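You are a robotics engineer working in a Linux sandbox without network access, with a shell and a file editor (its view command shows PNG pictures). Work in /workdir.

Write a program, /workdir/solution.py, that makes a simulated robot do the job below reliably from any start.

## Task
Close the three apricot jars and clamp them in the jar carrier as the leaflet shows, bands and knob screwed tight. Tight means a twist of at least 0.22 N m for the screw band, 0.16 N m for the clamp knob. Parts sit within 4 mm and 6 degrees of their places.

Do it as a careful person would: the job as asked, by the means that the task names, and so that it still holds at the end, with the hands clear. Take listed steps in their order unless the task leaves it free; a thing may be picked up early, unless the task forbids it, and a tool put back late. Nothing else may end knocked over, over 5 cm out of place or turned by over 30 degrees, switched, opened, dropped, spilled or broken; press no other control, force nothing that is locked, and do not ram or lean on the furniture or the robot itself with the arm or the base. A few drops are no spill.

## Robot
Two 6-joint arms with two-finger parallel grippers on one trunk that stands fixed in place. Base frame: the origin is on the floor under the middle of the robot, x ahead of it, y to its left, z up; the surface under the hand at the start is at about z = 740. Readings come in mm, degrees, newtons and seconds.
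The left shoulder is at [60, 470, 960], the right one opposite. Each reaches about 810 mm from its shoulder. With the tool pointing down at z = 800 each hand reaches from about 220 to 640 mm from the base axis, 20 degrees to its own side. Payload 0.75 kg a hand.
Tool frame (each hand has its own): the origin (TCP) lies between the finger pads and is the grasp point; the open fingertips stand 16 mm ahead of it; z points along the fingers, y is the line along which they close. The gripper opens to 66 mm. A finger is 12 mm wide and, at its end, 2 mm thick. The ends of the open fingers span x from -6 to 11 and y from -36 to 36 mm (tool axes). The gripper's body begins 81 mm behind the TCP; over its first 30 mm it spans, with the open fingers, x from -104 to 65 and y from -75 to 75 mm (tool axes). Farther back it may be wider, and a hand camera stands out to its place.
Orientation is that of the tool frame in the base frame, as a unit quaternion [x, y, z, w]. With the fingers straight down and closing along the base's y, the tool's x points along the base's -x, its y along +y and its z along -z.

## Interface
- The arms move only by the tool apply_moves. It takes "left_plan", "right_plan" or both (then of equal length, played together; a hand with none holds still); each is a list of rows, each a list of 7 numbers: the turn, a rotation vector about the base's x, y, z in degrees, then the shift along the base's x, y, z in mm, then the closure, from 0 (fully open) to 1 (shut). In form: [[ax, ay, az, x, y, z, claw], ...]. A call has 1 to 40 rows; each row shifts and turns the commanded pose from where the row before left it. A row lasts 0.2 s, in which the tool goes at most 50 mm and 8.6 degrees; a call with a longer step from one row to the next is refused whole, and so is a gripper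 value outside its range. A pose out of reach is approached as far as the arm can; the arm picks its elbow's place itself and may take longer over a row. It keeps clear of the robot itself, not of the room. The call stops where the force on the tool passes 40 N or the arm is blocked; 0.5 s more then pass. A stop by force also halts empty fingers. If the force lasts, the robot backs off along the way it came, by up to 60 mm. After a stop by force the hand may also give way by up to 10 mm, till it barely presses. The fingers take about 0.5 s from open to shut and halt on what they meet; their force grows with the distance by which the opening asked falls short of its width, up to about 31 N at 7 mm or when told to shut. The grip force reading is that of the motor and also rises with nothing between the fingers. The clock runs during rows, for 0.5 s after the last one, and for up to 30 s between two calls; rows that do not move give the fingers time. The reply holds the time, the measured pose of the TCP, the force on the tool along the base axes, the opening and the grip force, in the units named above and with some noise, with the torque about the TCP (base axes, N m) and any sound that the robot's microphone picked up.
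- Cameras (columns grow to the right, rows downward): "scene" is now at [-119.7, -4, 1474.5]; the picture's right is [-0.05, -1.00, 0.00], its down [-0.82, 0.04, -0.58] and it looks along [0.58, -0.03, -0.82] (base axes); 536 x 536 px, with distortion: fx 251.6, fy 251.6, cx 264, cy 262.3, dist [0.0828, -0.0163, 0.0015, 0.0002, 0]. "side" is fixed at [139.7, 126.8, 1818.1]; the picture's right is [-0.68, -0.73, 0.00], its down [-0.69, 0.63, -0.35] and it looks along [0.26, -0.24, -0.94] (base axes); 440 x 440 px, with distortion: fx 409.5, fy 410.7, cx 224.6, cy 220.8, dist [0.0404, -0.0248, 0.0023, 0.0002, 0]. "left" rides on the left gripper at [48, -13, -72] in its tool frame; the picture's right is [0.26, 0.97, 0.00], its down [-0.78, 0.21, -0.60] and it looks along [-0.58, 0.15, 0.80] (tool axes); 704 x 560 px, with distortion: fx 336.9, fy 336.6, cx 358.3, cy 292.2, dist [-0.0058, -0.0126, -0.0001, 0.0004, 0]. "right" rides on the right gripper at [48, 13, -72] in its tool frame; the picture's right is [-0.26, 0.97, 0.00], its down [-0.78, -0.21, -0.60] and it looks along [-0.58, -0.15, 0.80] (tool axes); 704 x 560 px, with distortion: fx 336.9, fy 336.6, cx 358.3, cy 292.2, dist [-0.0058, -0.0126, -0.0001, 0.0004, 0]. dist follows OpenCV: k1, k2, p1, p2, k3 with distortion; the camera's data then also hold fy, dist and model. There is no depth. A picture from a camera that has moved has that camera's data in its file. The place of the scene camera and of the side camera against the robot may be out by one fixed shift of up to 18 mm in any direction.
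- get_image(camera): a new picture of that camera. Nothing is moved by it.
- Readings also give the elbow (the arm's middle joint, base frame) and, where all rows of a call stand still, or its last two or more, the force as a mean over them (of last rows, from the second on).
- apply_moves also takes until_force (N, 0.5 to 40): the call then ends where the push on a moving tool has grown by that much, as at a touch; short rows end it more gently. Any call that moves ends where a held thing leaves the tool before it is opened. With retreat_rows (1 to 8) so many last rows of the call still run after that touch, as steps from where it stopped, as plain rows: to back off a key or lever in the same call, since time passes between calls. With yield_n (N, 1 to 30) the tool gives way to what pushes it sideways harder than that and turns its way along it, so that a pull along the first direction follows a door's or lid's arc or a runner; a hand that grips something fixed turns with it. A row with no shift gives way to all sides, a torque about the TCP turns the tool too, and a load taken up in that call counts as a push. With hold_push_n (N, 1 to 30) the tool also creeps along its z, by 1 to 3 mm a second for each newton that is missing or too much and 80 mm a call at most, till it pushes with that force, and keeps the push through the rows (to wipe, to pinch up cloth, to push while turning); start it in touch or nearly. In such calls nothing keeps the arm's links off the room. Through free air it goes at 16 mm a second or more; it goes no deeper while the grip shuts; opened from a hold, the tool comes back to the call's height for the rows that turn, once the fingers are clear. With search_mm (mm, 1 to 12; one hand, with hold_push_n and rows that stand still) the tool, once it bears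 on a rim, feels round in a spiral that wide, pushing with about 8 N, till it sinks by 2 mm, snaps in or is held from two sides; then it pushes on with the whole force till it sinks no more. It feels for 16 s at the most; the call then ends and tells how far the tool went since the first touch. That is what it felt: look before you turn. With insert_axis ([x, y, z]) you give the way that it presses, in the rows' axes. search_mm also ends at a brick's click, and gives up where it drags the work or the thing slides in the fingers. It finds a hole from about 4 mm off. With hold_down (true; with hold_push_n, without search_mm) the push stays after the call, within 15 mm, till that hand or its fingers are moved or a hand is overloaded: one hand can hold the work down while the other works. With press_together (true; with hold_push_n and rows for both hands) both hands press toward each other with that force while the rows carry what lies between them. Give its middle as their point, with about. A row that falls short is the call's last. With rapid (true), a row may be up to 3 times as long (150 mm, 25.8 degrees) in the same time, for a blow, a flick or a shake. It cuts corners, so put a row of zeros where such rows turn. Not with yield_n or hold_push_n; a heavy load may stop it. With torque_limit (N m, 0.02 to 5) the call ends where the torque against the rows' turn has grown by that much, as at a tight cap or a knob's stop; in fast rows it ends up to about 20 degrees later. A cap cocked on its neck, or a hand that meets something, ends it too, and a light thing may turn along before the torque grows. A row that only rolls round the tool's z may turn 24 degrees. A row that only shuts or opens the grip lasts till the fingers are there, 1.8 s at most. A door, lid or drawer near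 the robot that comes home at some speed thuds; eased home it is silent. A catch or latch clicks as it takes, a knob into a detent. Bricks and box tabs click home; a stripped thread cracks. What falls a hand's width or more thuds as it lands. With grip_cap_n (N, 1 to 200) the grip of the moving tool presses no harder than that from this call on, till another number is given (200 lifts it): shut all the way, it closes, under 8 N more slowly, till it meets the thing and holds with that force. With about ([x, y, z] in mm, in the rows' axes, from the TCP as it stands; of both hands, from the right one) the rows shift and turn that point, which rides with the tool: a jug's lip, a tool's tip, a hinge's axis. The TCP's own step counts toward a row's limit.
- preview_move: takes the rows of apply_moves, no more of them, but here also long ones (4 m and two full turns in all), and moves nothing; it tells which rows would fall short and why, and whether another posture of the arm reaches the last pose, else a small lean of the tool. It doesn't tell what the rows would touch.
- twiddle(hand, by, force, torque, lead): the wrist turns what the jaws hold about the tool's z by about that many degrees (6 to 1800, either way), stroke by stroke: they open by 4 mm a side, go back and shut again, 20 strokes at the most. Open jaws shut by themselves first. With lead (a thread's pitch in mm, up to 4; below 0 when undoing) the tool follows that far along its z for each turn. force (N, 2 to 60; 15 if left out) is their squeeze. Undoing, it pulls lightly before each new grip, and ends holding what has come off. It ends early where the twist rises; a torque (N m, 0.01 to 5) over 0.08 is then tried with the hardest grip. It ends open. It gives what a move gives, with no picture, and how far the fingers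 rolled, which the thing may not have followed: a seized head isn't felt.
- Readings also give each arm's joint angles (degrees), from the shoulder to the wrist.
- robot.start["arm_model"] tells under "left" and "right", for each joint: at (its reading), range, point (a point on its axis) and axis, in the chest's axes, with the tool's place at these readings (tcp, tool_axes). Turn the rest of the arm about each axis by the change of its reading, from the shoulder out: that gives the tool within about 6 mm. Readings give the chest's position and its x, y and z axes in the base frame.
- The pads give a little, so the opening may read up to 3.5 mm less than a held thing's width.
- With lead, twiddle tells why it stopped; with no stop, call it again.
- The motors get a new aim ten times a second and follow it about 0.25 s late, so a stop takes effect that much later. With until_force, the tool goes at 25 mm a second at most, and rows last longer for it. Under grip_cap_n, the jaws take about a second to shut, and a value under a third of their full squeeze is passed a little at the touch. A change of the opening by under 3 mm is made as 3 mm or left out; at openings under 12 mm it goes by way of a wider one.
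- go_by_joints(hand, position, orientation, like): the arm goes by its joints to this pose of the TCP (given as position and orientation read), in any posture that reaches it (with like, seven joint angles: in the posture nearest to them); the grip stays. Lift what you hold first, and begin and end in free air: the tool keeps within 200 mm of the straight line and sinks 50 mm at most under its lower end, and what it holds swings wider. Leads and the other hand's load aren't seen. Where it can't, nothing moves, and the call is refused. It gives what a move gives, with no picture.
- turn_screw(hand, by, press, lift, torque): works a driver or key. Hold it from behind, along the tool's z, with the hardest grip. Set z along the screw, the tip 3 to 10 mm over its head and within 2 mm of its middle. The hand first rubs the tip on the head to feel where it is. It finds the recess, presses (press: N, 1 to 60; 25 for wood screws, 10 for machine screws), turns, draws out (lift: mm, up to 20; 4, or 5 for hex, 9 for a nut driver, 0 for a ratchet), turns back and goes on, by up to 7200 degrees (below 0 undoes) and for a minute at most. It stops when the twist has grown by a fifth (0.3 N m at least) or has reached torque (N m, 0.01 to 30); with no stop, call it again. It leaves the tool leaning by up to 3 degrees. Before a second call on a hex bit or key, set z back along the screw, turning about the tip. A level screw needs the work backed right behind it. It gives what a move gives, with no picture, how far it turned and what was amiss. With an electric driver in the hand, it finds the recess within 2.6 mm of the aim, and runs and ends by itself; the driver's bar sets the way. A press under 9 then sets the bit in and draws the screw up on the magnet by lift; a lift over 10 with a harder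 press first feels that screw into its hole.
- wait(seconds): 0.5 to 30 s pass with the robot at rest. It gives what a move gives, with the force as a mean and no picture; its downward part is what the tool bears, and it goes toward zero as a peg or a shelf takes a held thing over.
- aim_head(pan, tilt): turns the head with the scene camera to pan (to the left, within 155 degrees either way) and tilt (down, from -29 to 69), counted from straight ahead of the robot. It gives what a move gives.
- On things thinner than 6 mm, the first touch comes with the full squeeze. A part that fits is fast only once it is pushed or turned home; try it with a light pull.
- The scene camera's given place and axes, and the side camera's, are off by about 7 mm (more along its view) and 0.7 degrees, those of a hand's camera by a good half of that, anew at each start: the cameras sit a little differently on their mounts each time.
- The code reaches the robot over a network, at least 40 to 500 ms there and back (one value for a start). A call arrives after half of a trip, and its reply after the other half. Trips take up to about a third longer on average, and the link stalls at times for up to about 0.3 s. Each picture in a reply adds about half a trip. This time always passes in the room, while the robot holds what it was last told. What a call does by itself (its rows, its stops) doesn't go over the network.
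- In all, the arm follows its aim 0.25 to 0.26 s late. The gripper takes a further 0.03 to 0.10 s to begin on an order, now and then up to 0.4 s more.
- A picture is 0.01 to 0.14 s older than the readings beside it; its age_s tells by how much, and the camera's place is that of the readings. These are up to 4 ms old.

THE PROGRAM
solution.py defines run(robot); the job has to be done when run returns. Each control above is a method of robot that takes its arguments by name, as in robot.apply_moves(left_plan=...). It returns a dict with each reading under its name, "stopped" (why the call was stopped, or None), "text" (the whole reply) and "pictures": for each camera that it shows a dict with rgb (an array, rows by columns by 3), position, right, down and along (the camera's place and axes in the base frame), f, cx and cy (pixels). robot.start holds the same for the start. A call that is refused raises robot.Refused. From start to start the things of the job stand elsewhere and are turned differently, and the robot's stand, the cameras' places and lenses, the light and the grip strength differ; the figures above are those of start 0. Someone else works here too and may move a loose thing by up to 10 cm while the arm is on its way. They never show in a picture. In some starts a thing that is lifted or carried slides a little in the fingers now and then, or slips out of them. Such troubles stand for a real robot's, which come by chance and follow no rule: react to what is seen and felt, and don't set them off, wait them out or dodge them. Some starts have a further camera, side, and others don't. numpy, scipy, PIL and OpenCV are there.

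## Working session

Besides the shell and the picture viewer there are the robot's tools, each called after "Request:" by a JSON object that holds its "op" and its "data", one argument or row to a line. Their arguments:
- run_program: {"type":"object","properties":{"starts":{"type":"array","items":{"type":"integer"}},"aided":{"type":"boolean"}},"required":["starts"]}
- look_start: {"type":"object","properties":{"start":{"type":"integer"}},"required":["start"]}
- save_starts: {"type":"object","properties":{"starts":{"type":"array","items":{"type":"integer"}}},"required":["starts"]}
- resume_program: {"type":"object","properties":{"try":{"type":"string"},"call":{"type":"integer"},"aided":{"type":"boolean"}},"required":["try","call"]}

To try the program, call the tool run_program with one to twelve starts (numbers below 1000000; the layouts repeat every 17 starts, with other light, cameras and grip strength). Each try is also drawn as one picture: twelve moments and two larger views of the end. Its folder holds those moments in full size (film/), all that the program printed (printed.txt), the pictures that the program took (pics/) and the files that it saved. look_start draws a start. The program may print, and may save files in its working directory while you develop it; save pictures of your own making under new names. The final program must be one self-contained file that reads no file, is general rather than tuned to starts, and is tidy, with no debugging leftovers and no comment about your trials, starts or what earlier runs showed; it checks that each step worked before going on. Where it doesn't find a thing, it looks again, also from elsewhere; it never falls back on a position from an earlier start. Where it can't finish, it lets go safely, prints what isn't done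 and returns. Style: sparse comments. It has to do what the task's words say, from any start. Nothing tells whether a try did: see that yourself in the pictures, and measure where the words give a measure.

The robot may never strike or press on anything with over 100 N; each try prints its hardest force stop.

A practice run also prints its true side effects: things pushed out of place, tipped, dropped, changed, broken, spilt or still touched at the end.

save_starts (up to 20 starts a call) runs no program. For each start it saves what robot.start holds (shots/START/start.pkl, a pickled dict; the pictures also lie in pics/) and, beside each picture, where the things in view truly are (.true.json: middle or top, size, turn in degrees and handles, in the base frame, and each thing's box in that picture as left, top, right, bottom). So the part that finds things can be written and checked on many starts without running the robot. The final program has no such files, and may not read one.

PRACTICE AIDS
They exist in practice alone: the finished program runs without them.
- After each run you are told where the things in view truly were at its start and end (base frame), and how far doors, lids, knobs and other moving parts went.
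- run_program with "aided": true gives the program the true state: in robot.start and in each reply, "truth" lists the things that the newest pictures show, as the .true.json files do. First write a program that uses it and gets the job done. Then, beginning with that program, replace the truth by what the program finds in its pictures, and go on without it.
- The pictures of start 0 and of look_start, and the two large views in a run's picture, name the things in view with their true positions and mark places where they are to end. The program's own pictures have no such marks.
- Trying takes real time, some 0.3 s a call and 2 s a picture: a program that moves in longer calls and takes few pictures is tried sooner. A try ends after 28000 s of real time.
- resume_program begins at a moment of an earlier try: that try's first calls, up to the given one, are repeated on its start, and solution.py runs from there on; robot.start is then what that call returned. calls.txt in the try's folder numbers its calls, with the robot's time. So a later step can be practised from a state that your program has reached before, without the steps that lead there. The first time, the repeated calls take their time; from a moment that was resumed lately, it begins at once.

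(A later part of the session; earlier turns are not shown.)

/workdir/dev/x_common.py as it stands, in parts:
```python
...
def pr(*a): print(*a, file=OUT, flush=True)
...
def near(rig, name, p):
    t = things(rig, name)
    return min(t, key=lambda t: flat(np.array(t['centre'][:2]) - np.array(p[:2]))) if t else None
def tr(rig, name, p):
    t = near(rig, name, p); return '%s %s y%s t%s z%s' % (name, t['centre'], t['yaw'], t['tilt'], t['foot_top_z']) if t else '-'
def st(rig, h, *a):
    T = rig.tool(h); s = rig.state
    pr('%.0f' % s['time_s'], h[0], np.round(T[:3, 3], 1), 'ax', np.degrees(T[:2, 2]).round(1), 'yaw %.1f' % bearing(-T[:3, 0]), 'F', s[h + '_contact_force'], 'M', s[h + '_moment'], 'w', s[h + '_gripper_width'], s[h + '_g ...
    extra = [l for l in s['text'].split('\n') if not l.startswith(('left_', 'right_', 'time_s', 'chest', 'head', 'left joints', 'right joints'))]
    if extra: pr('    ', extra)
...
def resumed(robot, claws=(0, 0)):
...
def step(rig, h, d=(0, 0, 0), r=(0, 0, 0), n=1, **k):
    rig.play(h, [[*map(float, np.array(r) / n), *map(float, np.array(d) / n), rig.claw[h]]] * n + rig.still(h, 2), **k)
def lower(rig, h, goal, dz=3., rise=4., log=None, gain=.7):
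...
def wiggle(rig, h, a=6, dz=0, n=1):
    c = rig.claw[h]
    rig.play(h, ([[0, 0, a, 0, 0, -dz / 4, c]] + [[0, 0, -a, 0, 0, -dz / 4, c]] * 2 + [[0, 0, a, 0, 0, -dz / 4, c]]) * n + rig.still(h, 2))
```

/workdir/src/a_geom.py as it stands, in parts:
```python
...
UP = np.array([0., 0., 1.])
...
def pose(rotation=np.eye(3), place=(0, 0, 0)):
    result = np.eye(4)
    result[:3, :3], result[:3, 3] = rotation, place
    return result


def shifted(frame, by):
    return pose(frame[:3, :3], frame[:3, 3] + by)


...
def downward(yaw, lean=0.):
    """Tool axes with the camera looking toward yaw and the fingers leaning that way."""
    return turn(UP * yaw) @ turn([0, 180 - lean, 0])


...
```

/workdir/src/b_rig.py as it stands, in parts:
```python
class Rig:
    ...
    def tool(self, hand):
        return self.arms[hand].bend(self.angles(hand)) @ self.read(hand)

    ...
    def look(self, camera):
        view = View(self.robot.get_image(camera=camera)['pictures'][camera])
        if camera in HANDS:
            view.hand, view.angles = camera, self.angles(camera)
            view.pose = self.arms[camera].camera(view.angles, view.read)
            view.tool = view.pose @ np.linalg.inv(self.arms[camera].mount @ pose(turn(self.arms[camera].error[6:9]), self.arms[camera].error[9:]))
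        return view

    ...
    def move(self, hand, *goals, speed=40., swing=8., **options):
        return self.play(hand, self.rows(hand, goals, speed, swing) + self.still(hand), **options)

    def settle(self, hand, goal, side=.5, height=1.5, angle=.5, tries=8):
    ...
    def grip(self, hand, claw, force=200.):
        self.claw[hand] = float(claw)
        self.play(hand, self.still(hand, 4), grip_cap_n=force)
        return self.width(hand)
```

```bash
cd /workdir; cat src/b_rig.py; cat dev/x_common.py; cat dev/mk.sh; cat dev/x1.py; cat dev/x2.py; cat dev/mont.py
```

```text
class Rig:
    """The robot, moved and read in true coordinates."""

    def __init__(self, robot):
        self.robot, self.state = robot, robot.start
        self.arms = {hand: Arm(robot.start, hand) for hand in HANDS}
        self.claw = dict.fromkeys(HANDS, 0.)

    def call(self, name, **arguments):
        self.state = getattr(self.robot, name)(**arguments)
        return self.state

    def angles(self, hand):
        return np.array(self.state[hand + '_joint angles'])[self.arms[hand].joints]

    def read(self, hand):
        return pose(Rotation.from_quat(self.state[hand + '_orientation']).as_matrix(), self.state[hand + '_position'])

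    def tool(self, hand):
        return self.arms[hand].bend(self.angles(hand)) @ self.read(hand)

    def width(self, hand):
        return self.state[hand + '_gripper_width']

    def look(self, camera):
        view = View(self.robot.get_image(camera=camera)['pictures'][camera])
        if camera in HANDS:
            view.hand, view.angles = camera, self.angles(camera)
            view.pose = self.arms[camera].camera(view.angles, view.read)
            view.tool = view.pose @ np.linalg.inv(self.arms[camera].mount @ pose(turn(self.arms[camera].error[6:9]), self.arms[camera].error[9:]))
        return view

    def rows(self, hand, goals, speed=40., swing=8.):
        arm, angles, last, rows = self.arms[hand], self.angles(hand), self.read(hand), []
        for goal in goals:
            solved = arm.solve(goal, angles + arm.error[:6])
            angles = angles if solved is None else solved - arm.error[:6]
            aim = np.linalg.inv(arm.bend(angles)) @ goal
            step = np.r_[turn_of(aim[:3, :3] @ last[:3, :3].T), (aim - last)[:3, 3]]
            count = int(max(np.linalg.norm(step[:3]) / swing, np.linalg.norm(step[3:]) / speed)) + 1
            rows += [[*map(float, step / count), self.claw[hand]]] * count
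            last = aim
        return rows

    def play(self, hand, rows, **options):
        for first in range(0, len(rows), 40):
            if self.call('apply_moves', **{hand + '_plan': rows[first:first + 40]}, **options)['stopped']:
                return False
        return True

    def still(self, hand, count=1):
        return [[0.] * 6 + [self.claw[hand]]] * count

    def move(self, hand, *goals, speed=40., swing=8., **options):
        return self.play(hand, self.rows(hand, goals, speed, swing) + self.still(hand), **options)

    def settle(self, hand, goal, side=.5, height=1.5, angle=.5, tries=8):
        for _ in range(tries):
            tool = self.tool(hand)
            miss = (goal - tool)[:3, 3]
            if flat(miss) < side and abs(miss[2]) < height and np.linalg.norm(turn_of(goal[:3, :3] @ tool[:3, :3].T)) < angle:
                return True
            self.move(hand, goal, speed=15.)
        return False

    def grip(self, hand, claw, force=200.):
        self.claw[hand] = float(claw)
        self.play(hand, self.still(hand, 4), grip_cap_n=force)
        return self.width(hand)

import pickle
np.set_printoptions(precision=2, suppress=True, linewidth=200)
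OUT = open('out.txt', 'w')
def pr(*a): print(*a, file=OUT, flush=True)
def things(rig, name): return [t for t in rig.state['truth'] if name in t['name']]
def near(rig, name, p):
    t = things(rig, name)
    return min(t, key=lambda t: flat(np.array(t['centre'][:2]) - np.array(p[:2]))) if t else None
def tr(rig, name, p):
    t = near(rig, name, p); return '%s %s y%s t%s z%s' % (name, t['centre'], t['yaw'], t['tilt'], t['foot_top_z']) if t else '-'
def st(rig, h, *a):
    T = rig.tool(h); s = rig.state
    pr('%.0f' % s['time_s'], h[0], np.round(T[:3, 3], 1), 'ax', np.degrees(T[:2, 2]).round(1), 'yaw %.1f' % bearing(-T[:3, 0]), 'F', s[h + '_contact_force'], 'M', s[h + '_moment'], 'w', s[h + '_gripper_width'], s[h + '_grasp_force'], s['stopped'] or '', *a)
    extra = [l for l in s['text'].split('\n') if not l.startswith(('left_', 'right_', 'time_s', 'chest', 'head', 'left joints', 'right joints'))]
    if extra: pr('    ', extra)
PARK = {'left': pose(downward(0), [300, 420, 1000]), 'right': pose(downward(0), [300, -420, 1000])}
def do_cal(rig, C, n=7):
    rng = np.random.default_rng(1); S = []; stand = None
    for h in HANDS: rig.move(h, PARK[h])
    for h in HANDS:
        arm = rig.arms[h]; k = 0
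        for roll in np.linspace(-80, 80, n):
            while True:
                R = downward(bearing(C - arm.shoulder) + rng.uniform(-15, 15), rng.uniform(-25, 20)) @ turn([rng.uniform(-12, 12), 0, 0]) @ turn([0, 0, roll + rng.uniform(-20, 20)])
                look = R @ [-.58 + rng.uniform(0, .45), rng.uniform(-.1, .1), .8]; look /= np.linalg.norm(look)
                g = pose(R, C - look * rng.uniform(240, 330) - R @ [48, 0, -72])
                if g[2, 3] > 915 and g[0, 3] > 220 and arm.stretch(g) < 590 and look[2] < -.65: break
            rig.move(h, g); v = rig.look(h); m = match_dots(v, C, 740)
            if m is None: continue
            num, px, p = m
            if stand is None: stand = p
            S.append((v, 0, cKDTree(DOTS).query(DOTS[num] @ turn(UP * 120 * round((p[2] - stand[2]) / 120)).T)[1], px))
        rig.move(h, PARK[h])
    o = calibrate(rig.arms, S, [stand], 740.)
    pr(len(S), o, [a.error.tolist() for a in rig.arms.values()])
    return o
def observe(rig, h, target, dist=150, az=None, el=15):
    arm = rig.arms[h]; target = np.array(target, float)
    az = bearing(target - arm.shoulder) if az is None else az
    R = downward(az, 90 - el - 22)
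    look = heading(az) * np.cos(np.radians(el)) - UP * np.sin(np.radians(el))
    rig.move(h, pose(R, target - look * dist - R @ [48, 0, -72]))
ERR2 = [[-1.2032213205469882, -0.35291534459403423, 0.036373068601964396, 3.586345693462221, -0.20652849949798452, 0.8284979075465004, -0.3990908584073367, 0.40445391608508213, -0.0942945523236166, 2.9821715784298117, 0.050201002301966446, -2.9820901952500836], [-0.8863993545916458, 0.08215621634287035, -0.21617690538978024, 1.7320071296356998, 0.76934397767613, 0.5146593836385585, -0.2110863342276494, 0.16785559754078058, 0.20647076100845596, -3.7045715948939333, 0.8762897785258799, 1.892131687913655]]
def resumed(robot, claws=(0, 0)):
    s = dict(robot.start); pr([k for k in s if k not in ('text',)], list(s.get('pictures', {})))
    if 'arm_model' not in s or len(s.get('pictures', {})) < 3:
        s0 = pickle.load(open('/workdir/shots/2/start.pkl', 'rb'))
        class R: start = s0
        rig = Rig(R); rig.robot = robot
    else: rig = Rig(robot)
    for h, e, c in zip(HANDS, ERR2, claws): rig.arms[h].error = np.array(e); rig.claw[h] = float(c)
    rig.call('wait', seconds=.5)
    return rig
def step(rig, h, d=(0, 0, 0), r=(0, 0, 0), n=1, **k):
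    rig.play(h, [[*map(float, np.array(r) / n), *map(float, np.array(d) / n), rig.claw[h]]] * n + rig.still(h, 2), **k)
def lower(rig, h, goal, dz=3., rise=4., log=None, gain=.7):
    base = []
    while True:
        T = rig.tool(h); miss = (goal - T)[:3, 3]
        if miss[2] > -.5: return 'there'
        r = turn_of(goal[:3, :3] @ T[:3, :3].T)
        step(rig, h, [*(gain * miss[:2]), -min(dz, max(1.5, -miss[2]))], .5 * r)
        f = rig.state[h + '_contact_force'][2]
        if log: st(rig, h, log())
        if len(base) >= 2 and f > np.median(base[-4:]) + rise: return 'touch'
        base.append(f)
def wiggle(rig, h, a=6, dz=0, n=1):
    c = rig.claw[h]
    rig.play(h, ([[0, 0, a, 0, 0, -dz / 4, c]] + [[0, 0, -a, 0, 0, -dz / 4, c]] * 2 + [[0, 0, a, 0, 0, -dz / 4, c]]) * n + rig.still(h, 2))
mk () 
{ 
    cat src/a_geom.py src/b_rig.py dev/x_common.py "$1" > solution.py
}
def run(robot):
    rig = Rig(robot)
    C = np.array(things(rig, 'carrier')[0]['centre']); C[2] = 747
    (stand,), table, rms = do_cal(rig, C)
    wells = apply(pose(turn(UP * stand[2]), [stand[0], stand[1], table]), WELLS); pr(wells)
    w = wells[np.argmax(wells[:, 1])]
    h = 'left'; j = np.array(near(rig, 'jar', [416, 312])['centre'])
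    R = downward(bearing(j - rig.arms[h].shoulder))
    rig.move(h, pose(R, [*j[:2], 880])); rig.settle(h, pose(R, [*j[:2], 870])); st(rig, h); rig.look(h)
    for z in (840, 820, 806):
        rig.move(h, pose(R, [*j[:2], z]), speed=10); st(rig, h)
    rig.settle(h, pose(R, [*j[:2], 806])); st(rig, h); rig.look(h)
    rig.grip(h, 1); st(rig, h, tr(rig, 'apricot', j)); rig.look(h)
    rig.move(h, pose(R, [*j[:2], 900]), speed=20); st(rig, h, tr(rig, 'apricot', j)); rig.look(h)
    R = downward(bearing(stand - w))
    observe(rig, 'right', [w[0], w[1], 800], 260, az=30, el=25)
    rig.move(h, pose(R, [*w[:2], 900])); rig.settle(h, pose(R, [*w[:2], 850])); rig.look(h); rig.look('right'); st(rig, h, tr(rig, 'apricot', w))
    for z in (840, 830, 820, 812, 805):
        rig.move(h, pose(R, [*w[:2], z]), speed=5); st(rig, h, tr(rig, 'apricot', w))
    rig.look(h); rig.look('right')
    rig.grip(h, 0); st(rig, h, tr(rig, 'apricot', w))
    rig.move(h, pose(R, [*w[:2], 910]), speed=15); rig.look(h); st(rig, h, tr(rig, 'apricot', w))
    # lid
    rig.move(h, PARK[h]); rig.move('right', shifted(rig.tool('right'), UP * 80), PARK['right'])
    h = 'right'; j = np.array(near(rig, 'lid', [302, -317])['centre'])
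    R = downward(bearing(j - rig.arms[h].shoulder))
    rig.move(h, pose(R, [*j[:2], 820])); rig.settle(h, pose(R, [*j[:2], 800])); st(rig, h); rig.look(h)
    for z in (780, 768):
        rig.move(h, pose(R, [*j[:2], z]), speed=10); st(rig, h)
    rig.settle(h, pose(R, [*j[:2], 761]), height=1); st(rig, h); rig.look(h)
    rig.grip(h, 1); st(rig, h, tr(rig, 'lid', j)); rig.look(h)
    rig.move(h, pose(R, [*j[:2], 920]), speed=20); rig.look(h); st(rig, h, tr(rig, 'lid', j))
    w = np.array(near(rig, 'apricot', w)['centre'])
    R = downward(10)
    observe(rig, 'left', [w[0], w[1], 835], 200, el=10)
    rig.move(h, pose(R, [*w[:2], 920])); rig.settle(h, pose(R, [*w[:2], 870])); rig.look(h); rig.look('left'); st(rig, h, tr(rig, 'lid', w))
    for z in (860, 852, 846, 840, 835):
        rig.move(h, pose(R, [*w[:2], z]), speed=5); st(rig, h, tr(rig, 'lid', w))
    rig.look(h); rig.look('left')
    rig.grip(h, 0.1); st(rig, h, tr(rig, 'lid', w))
    rig.move(h, pose(R, [*w[:2], 920]), speed=15); rig.look(h); rig.look('left'); st(rig, h, tr(rig, 'lid', w))
    rig.grip(h, 0)
    # band
    j = np.array(near(rig, 'band', [457, -276])['centre'])
    R = downward(bearing(j - rig.arms[h].shoulder))
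    rig.move(h, pose(R, [*j[:2], 920]), pose(R, [*j[:2], 820])); rig.settle(h, pose(R, [*j[:2], 800])); st(rig, h); rig.look(h)
    for z in (780, 768):
        rig.move(h, pose(R, [*j[:2], z]), speed=10); st(rig, h)
    rig.settle(h, pose(R, [*j[:2], 759]), height=1); st(rig, h); rig.look(h)
    rig.grip(h, 1); st(rig, h, tr(rig, 'band', j)); rig.look(h)
    rig.move(h, pose(R, [*j[:2], 920]), speed=20); rig.look(h); st(rig, h, tr(rig, 'band', j))
    R = downward(10)
    rig.move(h, pose(R, [*w[:2], 920])); rig.settle(h, pose(R, [*w[:2], 870])); rig.look(h); rig.look('left'); st(rig, h, tr(rig, 'band', w))
    for z in (860, 854, 848, 842, 838):
        rig.move(h, pose(R, [*w[:2], z]), speed=5); st(rig, h, tr(rig, 'band', w), tr(rig, 'apricot', w))
    rig.look(h); rig.look('left')
def run(robot):
    rig = resumed(robot, (1, 0)); h = 'left'; w = np.array([372.4, -5.1, 0])
    L = lambda: tr(rig, 'apricot', w)
    R = downward(-76.8)
    for k, off in enumerate([(0, 0), (0, -1), (0, -2), (0, 1), (1.5, -1), (-1.5, -1), (0, -3.5)]):
        pr('OFF', off)
        g = w + [*off, 0]
        rig.move(h, pose(R, g + UP * 880)); rig.move(h, pose(R, g + UP * 855), speed=10)
        lower(rig, h, pose(R, g + UP * 832), dz=4, log=L if k == 0 else None); st(rig, h, L())
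        r = lower(rig, h, pose(R, g + UP * 808), dz=2.5, log=L if k == 0 else None); st(rig, h, r, L())
        for i in range(4):
            if rig.tool(h)[2, 3] < 814: break
            wiggle(rig, h, 6, 3); st(rig, h, 'wig', L())
        rig.move(h, shifted(rig.tool(h), UP * 60), speed=10); st(rig, h, 'up', L(), tr(rig, 'carrier', w))
import sys,cv2,numpy as np,glob,os
# mont.py out cols scale [-r] files...
out,cols,sc=sys.argv[1],int(sys.argv[2]),float(sys.argv[3]); fs=sys.argv[4:]
rot='-r' in fs; fs=[f for f in fs if f!='-r']
ims=[]
for f in fs:
    im=cv2.imread(f)
    if rot: im=im[::-1,::-1].copy()
    im=cv2.resize(im,None,fx=sc,fy=sc,interpolation=cv2.INTER_CUBIC if sc>1 else cv2.INTER_AREA)
    cv2.putText(im,os.path.basename(f)[:-4],(4,16),0,0.5,(0,255,255),1); ims.append(im)
H=max(i.shape[0] for i in ims);W=max(i.shape[1] for i in ims)
rows=(len(ims)+cols-1)//cols
o=np.zeros((rows*H,cols*W,3),np.uint8)
for k,i in enumerate(ims): o[k//cols*H:k//cols*H+i.shape[0],k%cols*W:k%cols*W+i.shape[1]]=i
cv2.imwrite(out,o)
```

```bash
cd /workdir; cat runs/005_start2/out.txt | cut -c1-260 | tail -40; ls runs/005_start2 runs/005_start2/pics; tail -15 runs/005_start2/calls.txt | cut -c1-200; cat dev/vis.py
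```

```text
52 l [419.6 308.7 843.2] ax [ 1.  -0.3] yaw -24.2 F [2.4, -1.4, 3.6] M [0.06, 0.23, 0.05] w 66.0 0.0 
54 l [416.1 310.1 819.8] ax [-0.1  0.4] yaw -24.1 F [0.2, 0.2, 4.5] M [0.16, 0.13, -0.04] w 66.0 0.0 
55 l [416.3 310.9 806.3] ax [ 0.3 -0.1] yaw -24.1 F [1.4, -1.6, 3.5] M [0.18, 0.2, -0.06] w 66.0 0.0 
56 l [416.2 312.4 805.5] ax [ 0.1 -0.3] yaw -23.6 F [2.2, -1.1, 3.9] M [0.11, 0.08, -0.03] w 66.0 0.0 
58 l [415.2 312.3 805.2] ax [-0.2 -0.2] yaw -23.9 F [-5.9, 2.5, 2.8] M [-0.18, -0.4, 0.01] w 54.7 33.1  apricot [416.0, 313.0, 785.0] y-141.0 t0 z[740.0, 830.0]
61 l [410.8 315.7 883.5] ax [-2.2  1. ] yaw -23.8 F [1.2, 0.0, -9.7] M [-0.19, -0.2, 0.04] w 54.7 32.8  apricot [411.0, 317.0, 863.0] y-140.0 t2 z[817.0, 910.0]
73 l [372.4  -4.7 851.2] ax [0.1 0.2] yaw -76.8 F [-8.4, 13.0, -3.8] M [-0.1, 0.06, -0.01] w 54.7 32.8  apricot [372.0, -5.0, 832.0] y167.0 t0 z[786.0, 877.0]
75 l [374.2  -8.4 848.5] ax [ 0.5 -0.9] yaw -76.7 F [2.2, -4.9, 0.7] M [0.19, 0.1, 0.01] w 54.7 33.4  apricot [374.0, -9.0, 829.0] y167.0 t1 z[783.0, 875.0]
77 l [372.   -4.5 827.9] ax [-0.   0.2] yaw -76.7 F [-6.1, 11.6, -0.3] M [-0.26, -0.06, -0.01] w 54.7 33.2  apricot [371.0, -5.0, 808.0] y167.0 t0 z[763.0, 853.0]
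78 l [372.6  -5.  824. ] ax [-0.2  0.1] yaw -76.6 F [2.4, -3.6, 6.6] M [0.29, 0.0, 0.03] w 54.7 32.8  apricot [372.0, -6.0, 805.0] y167.0 t0 z[759.0, 850.0]
80 l [372.5  -4.9 823.3] ax [-0.1 -0. ] yaw -76.8 F [-3.1, 4.2, 19.9] M [0.38, 0.25, 0.1] w 54.7 33.1  apricot [371.0, -5.0, 804.0] y167.0 t0 z[759.0, 849.0]
81 l [373.1  -5.5 812.3] ax [ 0.3 -0.5] yaw -76.8 F [-4.1, 5.7, 25.8] M [0.34, 0.56, 0.01] w 54.7 33.1  apricot [372.0, -6.0, 793.0] y167.0 t0 z[748.0, 838.0]
84 l [373.3  -5.1 794.2] ax [ 0.4 -0.6] yaw -77.0 F [2.4, -2.5, 2.4] M [0.15, 0.17, 0.05] w 65.8 0.1  apricot [371.0, -6.0, 793.0] y167.0 t0 z[748.0, 838.0]
86 l [371.5  -4.1 888.3] ax [-1.3  1.9] yaw -76.6 F [0.1, -0.4, -5.3] M [-0.15, -0.2, -0.04] w 65.8 0.1  apricot [371.0, -6.0, 793.0] y167.0 t0 z[748.0, 838.0]
99 r [ 302.3 -316.6  799.7] ax [0.  0.1] yaw 32.5 F [1.4, 0.5, 2.1] M [0.18, -0.14, -0.07] w 66.0 0.0 
101 r [ 301.1 -317.4  781.3] ax [-0.1 -0.2] yaw 32.3 F [-0.5, -0.7, 2.4] M [0.11, -0.18, -0.04] w 66.0 0.1 
102 r [ 301.4 -317.3  767.3] ax [-0.2 -0.3] yaw 32.3 F [1.7, 0.5, 3.9] M [-0.19, 0.21, 0.06] w 66.0 0.1 
103 r [ 302.3 -316.7  761.6] ax [ 0.1 -0.1] yaw 32.4 F [1.0, 1.8, 4.7] M [-0.18, 0.18, 0.06] w 66.0 0.0 
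105 r [ 302.5 -316.4  761.2] ax [0.3 0.2] yaw 32.4 F [-0.8, 0.2, 5.8] M [0.03, -0.27, 0.07] w 43.9 33.0  lid [302.0, -317.0, 747.0] y-44.0 t0 z[740.0, 753.0]
108 r [ 298.1 -318.2  911.4] ax [-1.4 -0.6] yaw 32.4 F [0.9, 1.4, -7.8] M [0.09, -0.29, 0.02] w 43.9 33.4  lid [297.0, -319.0, 897.0] y-44.0 t2 z[889.0, 904.0]
124 r [370.8  -7.2 868.6] ax [-0.2 -0.4] yaw 9.9 F [-3.8, -6.5, -4.1] M [0.27, -0.11, -0.02] w 43.9 32.9  lid [368.0, -7.0, 855.0] y-66.0 t1 z[848.0, 862.0]
126 r [372.5  -4.1 868.3] ax [0.3 0.4] yaw 9.9 F [2.1, 2.5, 1.4] M [-0.28, 0.05, 0.06] w 43.9 33.3  lid [370.0, -4.0, 854.0] y-66.0 t0 z[848.0, 861.0]
127 r [371.2  -6.  853.6] ax [0.4 0.5] yaw 10.2 F [4.3, 5.2, 2.1] M [-0.25, 0.14, -0.04] w 43.9 32.9  lid [368.0, -6.0, 840.0] y-66.0 t0 z[833.0, 847.0]
128 r [372.1  -5.8 853.5] ax [0.4 0.6] yaw 10.2 F [-1.1, -2.1, 6.7] M [-0.36, 0.09, 0.02] w 43.9 33.2  lid [369.0, -5.0, 840.0] y-66.0 t1 z[833.0, 847.0]
130 r [373.7  -4.4 853.4] ax [0.6 0.8] yaw 9.8 F [-4.4, -8.1, 19.3] M [-0.43, 0.12, -0.05] w 43.9 33.4  lid [371.0, -4.0, 840.0] y-67.0 t1 z[833.0, 847.0]
132 r [373.1  -0.4 853.6] ax [1.  1.5] yaw 9.4 F [-5.0, -7.1, 34.2] M [-1.13, 0.23, -0.11] w 43.9 32.5  lid [370.0, 0.0, 840.0] y-67.0 t2 z[833.0, 848.0]
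134 r [372.3   2.  853.7] ax [1.6 1.7] yaw 9.8 F [-4.3, -6.2, 30.9] M [-1.03, 0.18, -0.06] w 58.8 0.1  lid [371.0, -4.0, 839.0] y-67.0 t0 z[832.0, 845.0]
136 r [361.2 -16.8 871.9] ax [-3.3 -4.1] yaw 10.3 F [-4.3, -6.2, -3.8] M [0.16, -0.2, 0.04] w 59.0 0.0  lid [371.0, -4.0, 839.0] y-67.0 t0 z[832.0, 845.0]
146 r [ 457.  -276.2  800. ] ax [-0.3 -0.2] yaw 25.9 F [-7.2, -4.3, 1.4] M [0.19, -0.23, -0.01] w 66.0 0.1 
148 r [ 460.1 -274.3  783.5] ax [0.8 0. ] yaw 26.2 F [0.7, 0.2, 3.9] M [-0.05, 0.24, -0.06] w 66.0 0.1 
150 r [ 455.7 -275.1  768.3] ax [0.1 0.1] yaw 26.3 F [0.8, 1.0, 3.9] M [-0.17, 0.2, 0.03] w 66.0 0.0 
158 r [ 457.2 -275.5  758. ] ax [0. 0.] yaw 26.2 F [7.4, 4.4, -5.3] M [-0.06, -0.02, 0.03] w 66.0 0.1 
161 r [ 456.3 -275.7  758.4] ax [-0.2 -0. ] yaw 26.4 F [7.0, 3.6, -0.1] M [-0.19, 0.22, 0.06] w 52.8 33.2  band [456.0, -275.0, 750.0] y-89.0 t0 z[740.0, 760.0]
164 r [ 457.1 -275.5  913.9] ax [-0.8 -0.5] yaw 25.8 F [1.4, 0.7, -5.9] M [0.17, -0.19, 0.02] w 52.8 33.3  band [457.0, -275.0, 906.0] y-90.0 t1 z[895.0, 916.0]
176 r [370.6  -5.9 869. ] ax [-0.1  0.1] yaw 10.0 F [7.4, 11.2, -3.5] M [0.03, -0.1, -0.02] w 52.8 32.8  band [369.0, -6.0, 862.0] y-105.0 t0 z[852.0, 872.0]
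178 r [371.4  -5.9 865.2] ax [0.2 0.5] yaw 10.0 F [9.6, 14.9, 0.0] M [-0.33, 0.06, 0.0] w 52.8 32.5  band [370.0, -5.0, 858.0] y-106.0 t1 z[848.0, 868.0] apricot [371.0, -8.0, 793.0] y168.0 t0 z[748.0, 838.0]
179 r [372.6  -5.5 863.5] ax [0.5 0.6] yaw 10.1 F [1.7, 2.2, 1.2] M [-0.18, 0.2, 0.0] w 52.8 32.9  band [371.0, -5.0, 856.0] y-105.0 t1 z[846.0, 867.0] apricot [371.0, -8.0, 793.0] y168.0 t0 z[748.0, 838.0]
181 r [373.8  -4.7 861.5] ax [0.8 1. ] yaw 9.9 F [-1.4, -2.9, 12.5] M [-0.48, 0.29, -0.06] w 52.8 32.9  band [372.0, -4.0, 855.0] y-106.0 t0 z[845.0, 865.0] apricot [371.0, -8.0, 793.0] y168.0 t0 z[748.0, 838.0]
182 r [374.8  -0.7 860.6] ax [1.5 1.8] yaw 9.7 F [3.2, 4.5, 29.9] M [-1.01, 0.25, -0.08] w 53.0 33.4  band [372.0, 0.0, 855.0] y-106.0 t1 z[844.0, 865.0] apricot [372.0, -6.0, 793.0] y168.0 t1 z[747.0, 839.0]
185 r [373.2  -7.1 834.1] ax [-0.3 -0.2] yaw 9.9 F [-1.8, -4.5, 23.1] M [-0.4, 0.04, -0.02] w 50.9 32.5  band [371.0, -6.0, 844.0] y-113.0 t0 z[834.0, 854.0] apricot [371.0, -6.0, 793.0] y167.0 t0 z[748.0, 838.0]
runs/005_start2:
calls.txt
film
film.png
out.txt
pics
printed.txt
solution.py

runs/005_start2/pics:
000_left.json
000_left.png
000_right.json
000_right.png
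000_scene.json
000_scene.png
000_side.json
000_side.png
005_left.json
005_left.png
007_left.json
007_left.png
009_left.json
009_left.png
012_left.json
012_left.png
014_left.json
014_left.png
016_left.json
016_left.png
019_left.json
019_left.png
023_right.json
023_right.png
025_right.json
025_right.png
027_right.json
027_right.png
030_right.json
030_right.png
032_right.json
032_right.png
034_right.json
034_right.png
037_right.json
037_right.png
042_left.json
042_left.png
048_left.json
048_left.png
050_left.json
050_left.png
053_left.json
053_left.png
063_left.json
063_left.png
064_right.json
064_right.png
071_left.json
071_left.png
072_right.json
072_right.png
076_left.json
076_left.png
085_right.json
085_right.png
090_right.json
090_right.png
092_right.json
092_right.png
095_right.json
095_right.png
108_right.json
108_right.png
109_left.json
109_left.png
116_right.json
116_right.png
117_left.json
117_left.png
121_right.json
121_right.png
122_left.json
122_left.png
130_right.json
130_right.png
143_right.json
143_right.png
145_right.json
145_right.png
147_right.json
147_right.png
157_right.json
157_right.png
159_left.json
159_left.png
165_right.json
165_right.png
167_left.json
167_left.png
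126 169.9 s apply_moves
127 171.0 s apply_moves
128 172.1 s apply_moves
129 173.2 s apply_moves
130 174.4 s apply_moves
131 175.5 s apply_moves
132 175.7 s get_image
133 176.1 s get_image
134 177.5 s apply_moves
135 179.0 s apply_moves
136 180.7 s apply_moves
137 182.4 s apply_moves
138 184.8 s apply_moves
139 185.0 s get_image
140 185.4 s get_image
import numpy as np, cv2, json, pickle
from scipy.spatial.transform import Rotation as Rot
from scipy.optimize import least_squares
np.set_printoptions(precision=2, suppress=True, linewidth=200)
class Cam:
    def __init__(s,p,rgb=None):
        s.rgb=p.get('rgb',rgb); s.p=np.array(p['position'],float)
        M=np.array([p['right'],p['down'],p['along']],float).T
        U,_,V=np.linalg.svd(M); s.R=U@V
        s.K=np.array([[p['f'],0,p['cx']],[0,p.get('fy',p['f']),p['cy']],[0,0,1.]]); s.d=np.array(p.get('dist',[0]*5),float)
    def proj(s,X,R=None,p=None):
        R=s.R if R is None else R; p=s.p if p is None else p
        c=(np.asarray(X,float)-p)@R; x=c[...,0]/c[...,2]; y=c[...,1]/c[...,2]
        r=x*x+y*y; k1,k2,p1,p2,k3=s.d; g=1+r*(k1+r*(k2+r*k3))
        return np.stack([s.K[0,0]*(x*g+2*p1*x*y+p2*(r+2*x*x))+s.K[0,2],s.K[1,1]*(y*g+p1*(r+2*y*y)+2*p2*x*y)+s.K[1,2]],-1)
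    def ray(s,uv):
        n=cv2.undistortPoints(np.asarray(uv,float).reshape(-1,1,2),s.K,s.d).reshape(-1,2)
        return np.c_[n,np.ones(len(n))]@s.R.T
    def plane(s,uv,z):
        d=s.ray(uv); return s.p+d*((z-s.p[2])/d[:,2])[:,None]
def load(f):
    f=f.replace('.png','')
    return Cam(json.load(open(f+'.json')),cv2.imread(f+'.png')[...,::-1].copy())
def circ(c,r,n=60):
    a=np.linspace(0,2*np.pi,n,endpoint=False); return np.array(c,float)+np.c_[r*np.cos(a),r*np.sin(a),0*a]
```

View /workdir/start0/pics/000_scene.png

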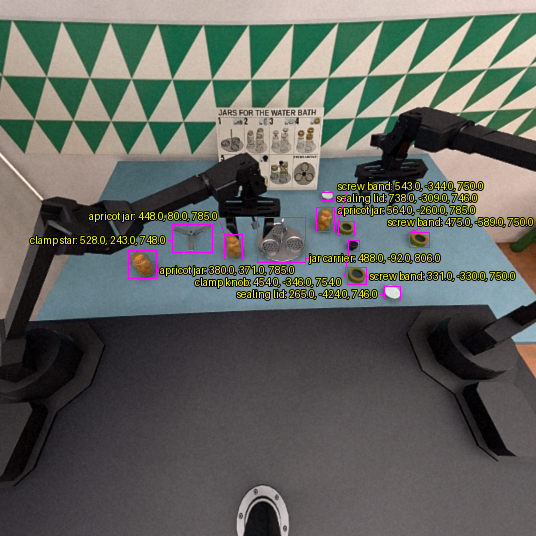

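```bash
cd /workdir; python3 dev/mont.py tmp/m.png 2 1 -r runs/005_start2/pics/159_left.png runs/005_start2/pics/167_left.png runs/005_start2/pics/157_right.png runs/005_start2/pics/165_right.png; cat runs/005_start2/printed.txt | tail -5 | cut -c1-400; cat shots/2/pics/000_scene.true.json | head -60
```

```text
{"time_s": 0.0, "things": [{"name": "jar carrier", "centre": [322.0, -8.0, 806.0], "size": [176.0, 176.0, 132.0], "yaw": -107.0, "tilt": 0, "foot_top_z": [740.0, 872.0], "box": [236, 240, 286, 285]}, {"name": "apricot jar", "centre": [558.0, 253.0, 785.0], "size": [56.0, 56.0, 90.0], "yaw": -51.0, "tilt": 0, "foot_top_z": [740.0, 830.0], "box": [182, 193, 201, 219]}, {"name": "sealing lid", "centre": [456.0, -439.0, 746.0], "size": [45.0, 45.0, 13.0], "yaw": 53.0, "tilt": 0, "foot_top_z": [740.0, 753.0], "box": [369, 224, 383, 235]}, {"name": "apricot jar", "centre": [416.0, 312.0, 785.0], "size": [56.0, 56.0, 90.0], "yaw": -140.0, "tilt": 0, "foot_top_z": [740.0, 830.0], "box": [157, 223, 180, 249]}, {"name": "sealing lid", "centre": [655.0, -175.0, 746.0], "size": [45.0, 45.0, 13.0], "yaw": -157.0, "tilt": 0, "foot_top_z": [740.0, 753.0], "box": [294, 190, 305, 198]}, {"name": "apricot jar", "centre": [520.0, 368.0, 785.0], "size": [56.0, 56.0, 90.0], "yaw": -161.0, "tilt": 0, "foot_top_z": [740.0, 830.0], "box": [146, 200, 170, 226]}, {"name": "sealing lid", "centre": [302.0, -317.0, 746.0], "size": [45.0, 45.0, 13.0], "yaw": -44.0, "tilt": 0, "foot_top_z": [740.0, 753.0], "box": [345, 259, 359, 271]}, {"name": "clamp star", "centre": [592.0, 21.0, 748.0], "size": [148.0, 128.0, 16.0], "yaw": 115.0, "tilt": 0, "foot_top_z": [740.0, 756.0], "box": [231, 192, 263, 218]}, {"name": "screw band", "centre": [539.0, -178.0, 750.0], "size": [54.0, 54.0, 20.0], "yaw":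 121.0, "tilt": 0, "foot_top_z": [740.0, 760.0], "box": [295, 207, 310, 221]}, {"name": "screw band", "centre": [724.0, -322.0, 750.0], "size": [54.0, 54.0, 20.0], "yaw": 127.0, "tilt": 0, "foot_top_z": [740.0, 760.0], "box": [325, 175, 339, 188]}, {"name": "screw band", "centre": [457.0, -276.0, 750.0], "size": [54.0, 54.0, 20.0], "yaw": -89.0, "tilt": 0, "foot_top_z": [740.0, 760.0], "box": [324, 222, 339, 237]}, {"name": "clamp knob", "centre": [661.0, -418.0, 754.0], "size": [36.0, 36.0, 28.0], "yaw": -81.0, "tilt": 0, "foot_top_z": [740.0, 768.0], "box": [354, 185, 363, 194]}]}
```

View /workdir/tmp/m.png

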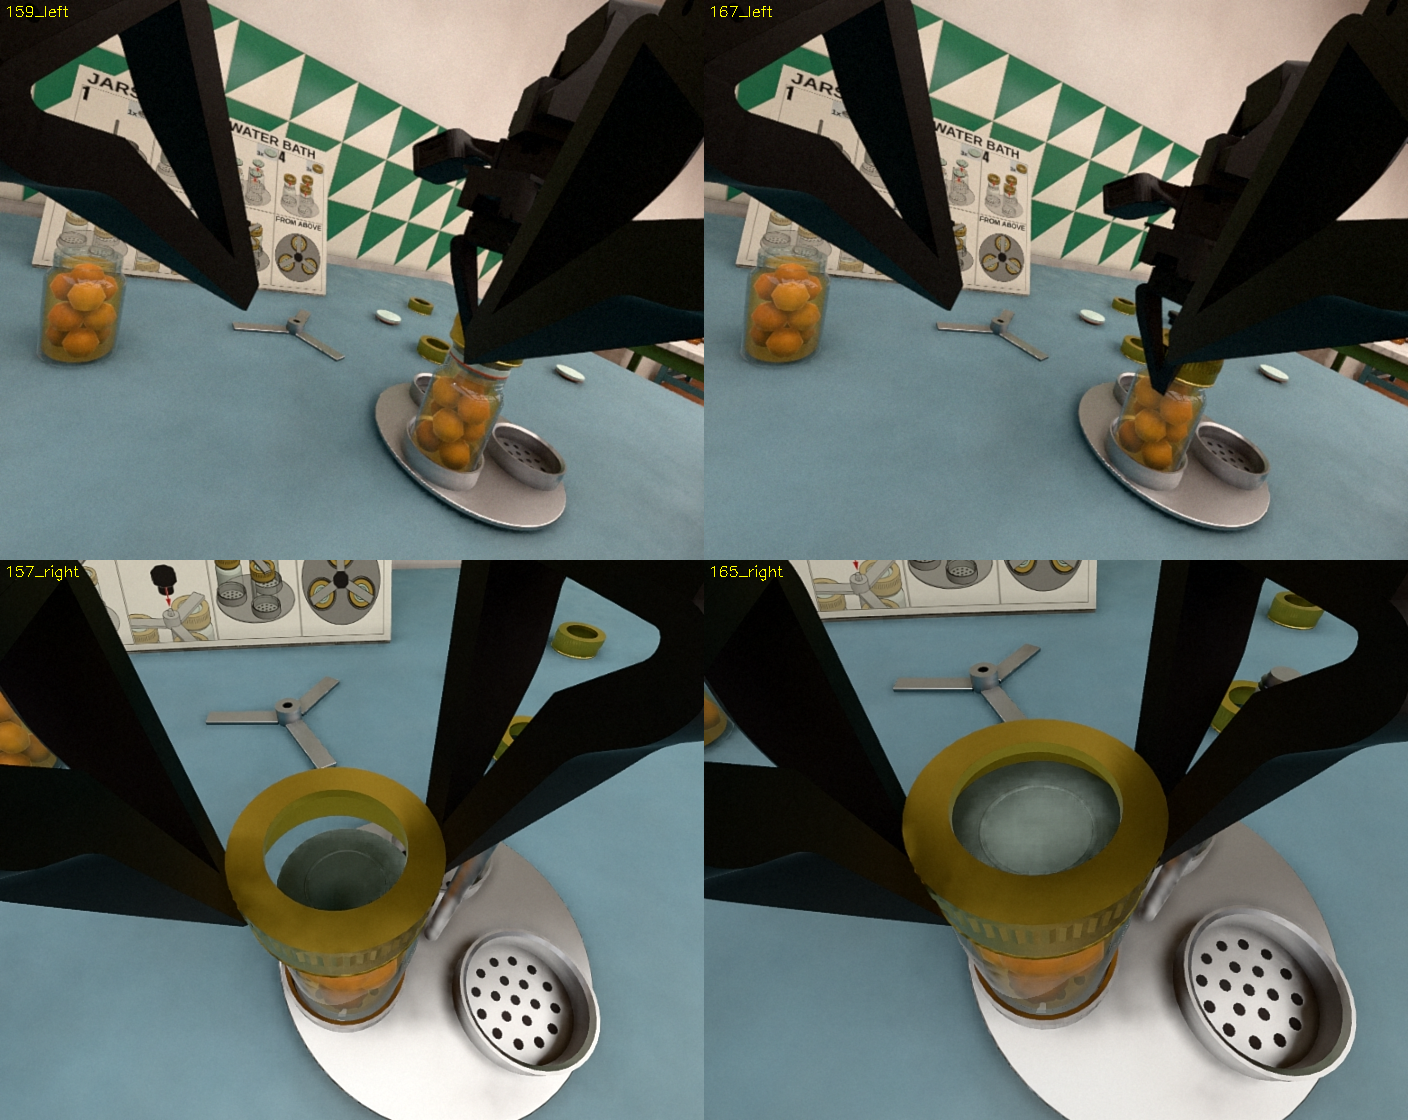

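```bash
cd /workdir; cat > dev/x3.py <<'E'
def run(robot):
    rig = resumed(robot, (0, 1)); h = 'right'; w = np.array([371.3, -6., 0])
    L = lambda: ' | '.join([tr(rig, 'band', w), tr(rig, 'apricot', w), tr(rig, 'carrier', w)[:32]])
    st(rig, h, L())
    rig.move('left', shifted(rig.tool('left'), [0, 100, 60]))
    R = downward(150)
    rig.move(h, pose(downward(10), w + UP * 905), pose(downward(80), w + UP * 905), pose(R, w + UP * 905)); rig.settle(h, pose(R, w + UP * 880)); st(rig, h, L())
    off = np.array(near(rig, 'band', w)['centre']) - rig.tool(h)[:3, 3]; off[2] = 0; pr(off)
    g = w - off
    r = lower(rig, h, pose(R, g + UP * 838), dz=3, log=L); st(rig, h, r, L())
    for i in range(3):
        if rig.tool(h)[2, 3] < 854: break
        wiggle(rig, h, 6, 3); st(rig, h, 'wig', L())
    rig.look(h)
    for k in range(8):
        for i in range(5):
            step(rig, h, r=(0, 0, -20), n=3); st(rig, h, L())
        rig.grip(h, .05); st(rig, h, 'open', L())
        step(rig, h, r=(0, 0, 100), n=5); st(rig, h, 'back', L())
        rig.grip(h, 1); st(rig, h, 'shut', L())
    rig.look(h)
E
. dev/mk.sh; mk dev/x3.py
```

```text
(no output)
```

Request:
{"op": "resume_program", "data": {
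  "try": "005_start2",
  "call": 133,
  "aided": true
}}

```text
start 2: the program ran to its end; ended at 326 s after 90 calls; force stops 0; side effects: jc jar1 is still touched; jc band2 is still touched; picture: runs/008_start2/film.png
truly, at the start (base frame, mm): jar carrier middle [322.0, -8.0, 806.0], turned -107.0 degrees; apricot jar middle [558.0, 253.0, 785.0], turned -51.0 degrees; sealing lid middle [456.0, -439.0, 746.0], turned 53.0 degrees; apricot jar middle [416.0, 312.0, 785.0], turned -140.0 degrees; sealing lid middle [655.0, -175.0, 746.0], turned -157.0 degrees; apricot jar middle [520.0, 368.0, 785.0], turned -161.0 degrees; sealing lid middle [302.0, -317.0, 746.0], turned -44.0 degrees; clamp star middle [592.0, 21.0, 748.0], turned 115.0 degrees; screw band middle [539.0, -178.0, 750.0], turned 121.0 degrees; screw band middle [724.0, -322.0, 750.0], turned 127.0 degrees; screw band middle [457.0, -276.0, 750.0], turned -89.0 degrees; clamp knob middle [661.0, -418.0, 754.0], turned -81.0 degrees
truly, at the end (base frame, mm): jar carrier middle [381.0, -57.0, 806.0], turned -105.0 degrees; apricot jar middle [558.0, 253.0, 785.0], turned -51.0 degrees; sealing lid middle [456.0, -439.0, 746.0], turned 53.0 degrees; apricot jar middle [368.0, -8.0, 794.0], turned 175.0 degrees; sealing lid middle [655.0, -175.0, 746.0], turned -157.0 degrees; apricot jar middle [520.0, 368.0, 785.0], turned -161.0 degrees; sealing lid middle [367.0, -10.0, 839.0], turned -47.0 degrees; clamp star middle [592.0, 21.0, 748.0], turned 115.0 degrees; screw band middle [539.0, -178.0, 750.0], turned 121.0 degrees; screw band middle [724.0, -322.0, 750.0], turned 127.0 degrees; screw band middle [367.0, -9.0, 844.0], turned -58.0 degrees; clamp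 knob middle [661.0, -418.0, 754.0], turned -81.0 degrees
```

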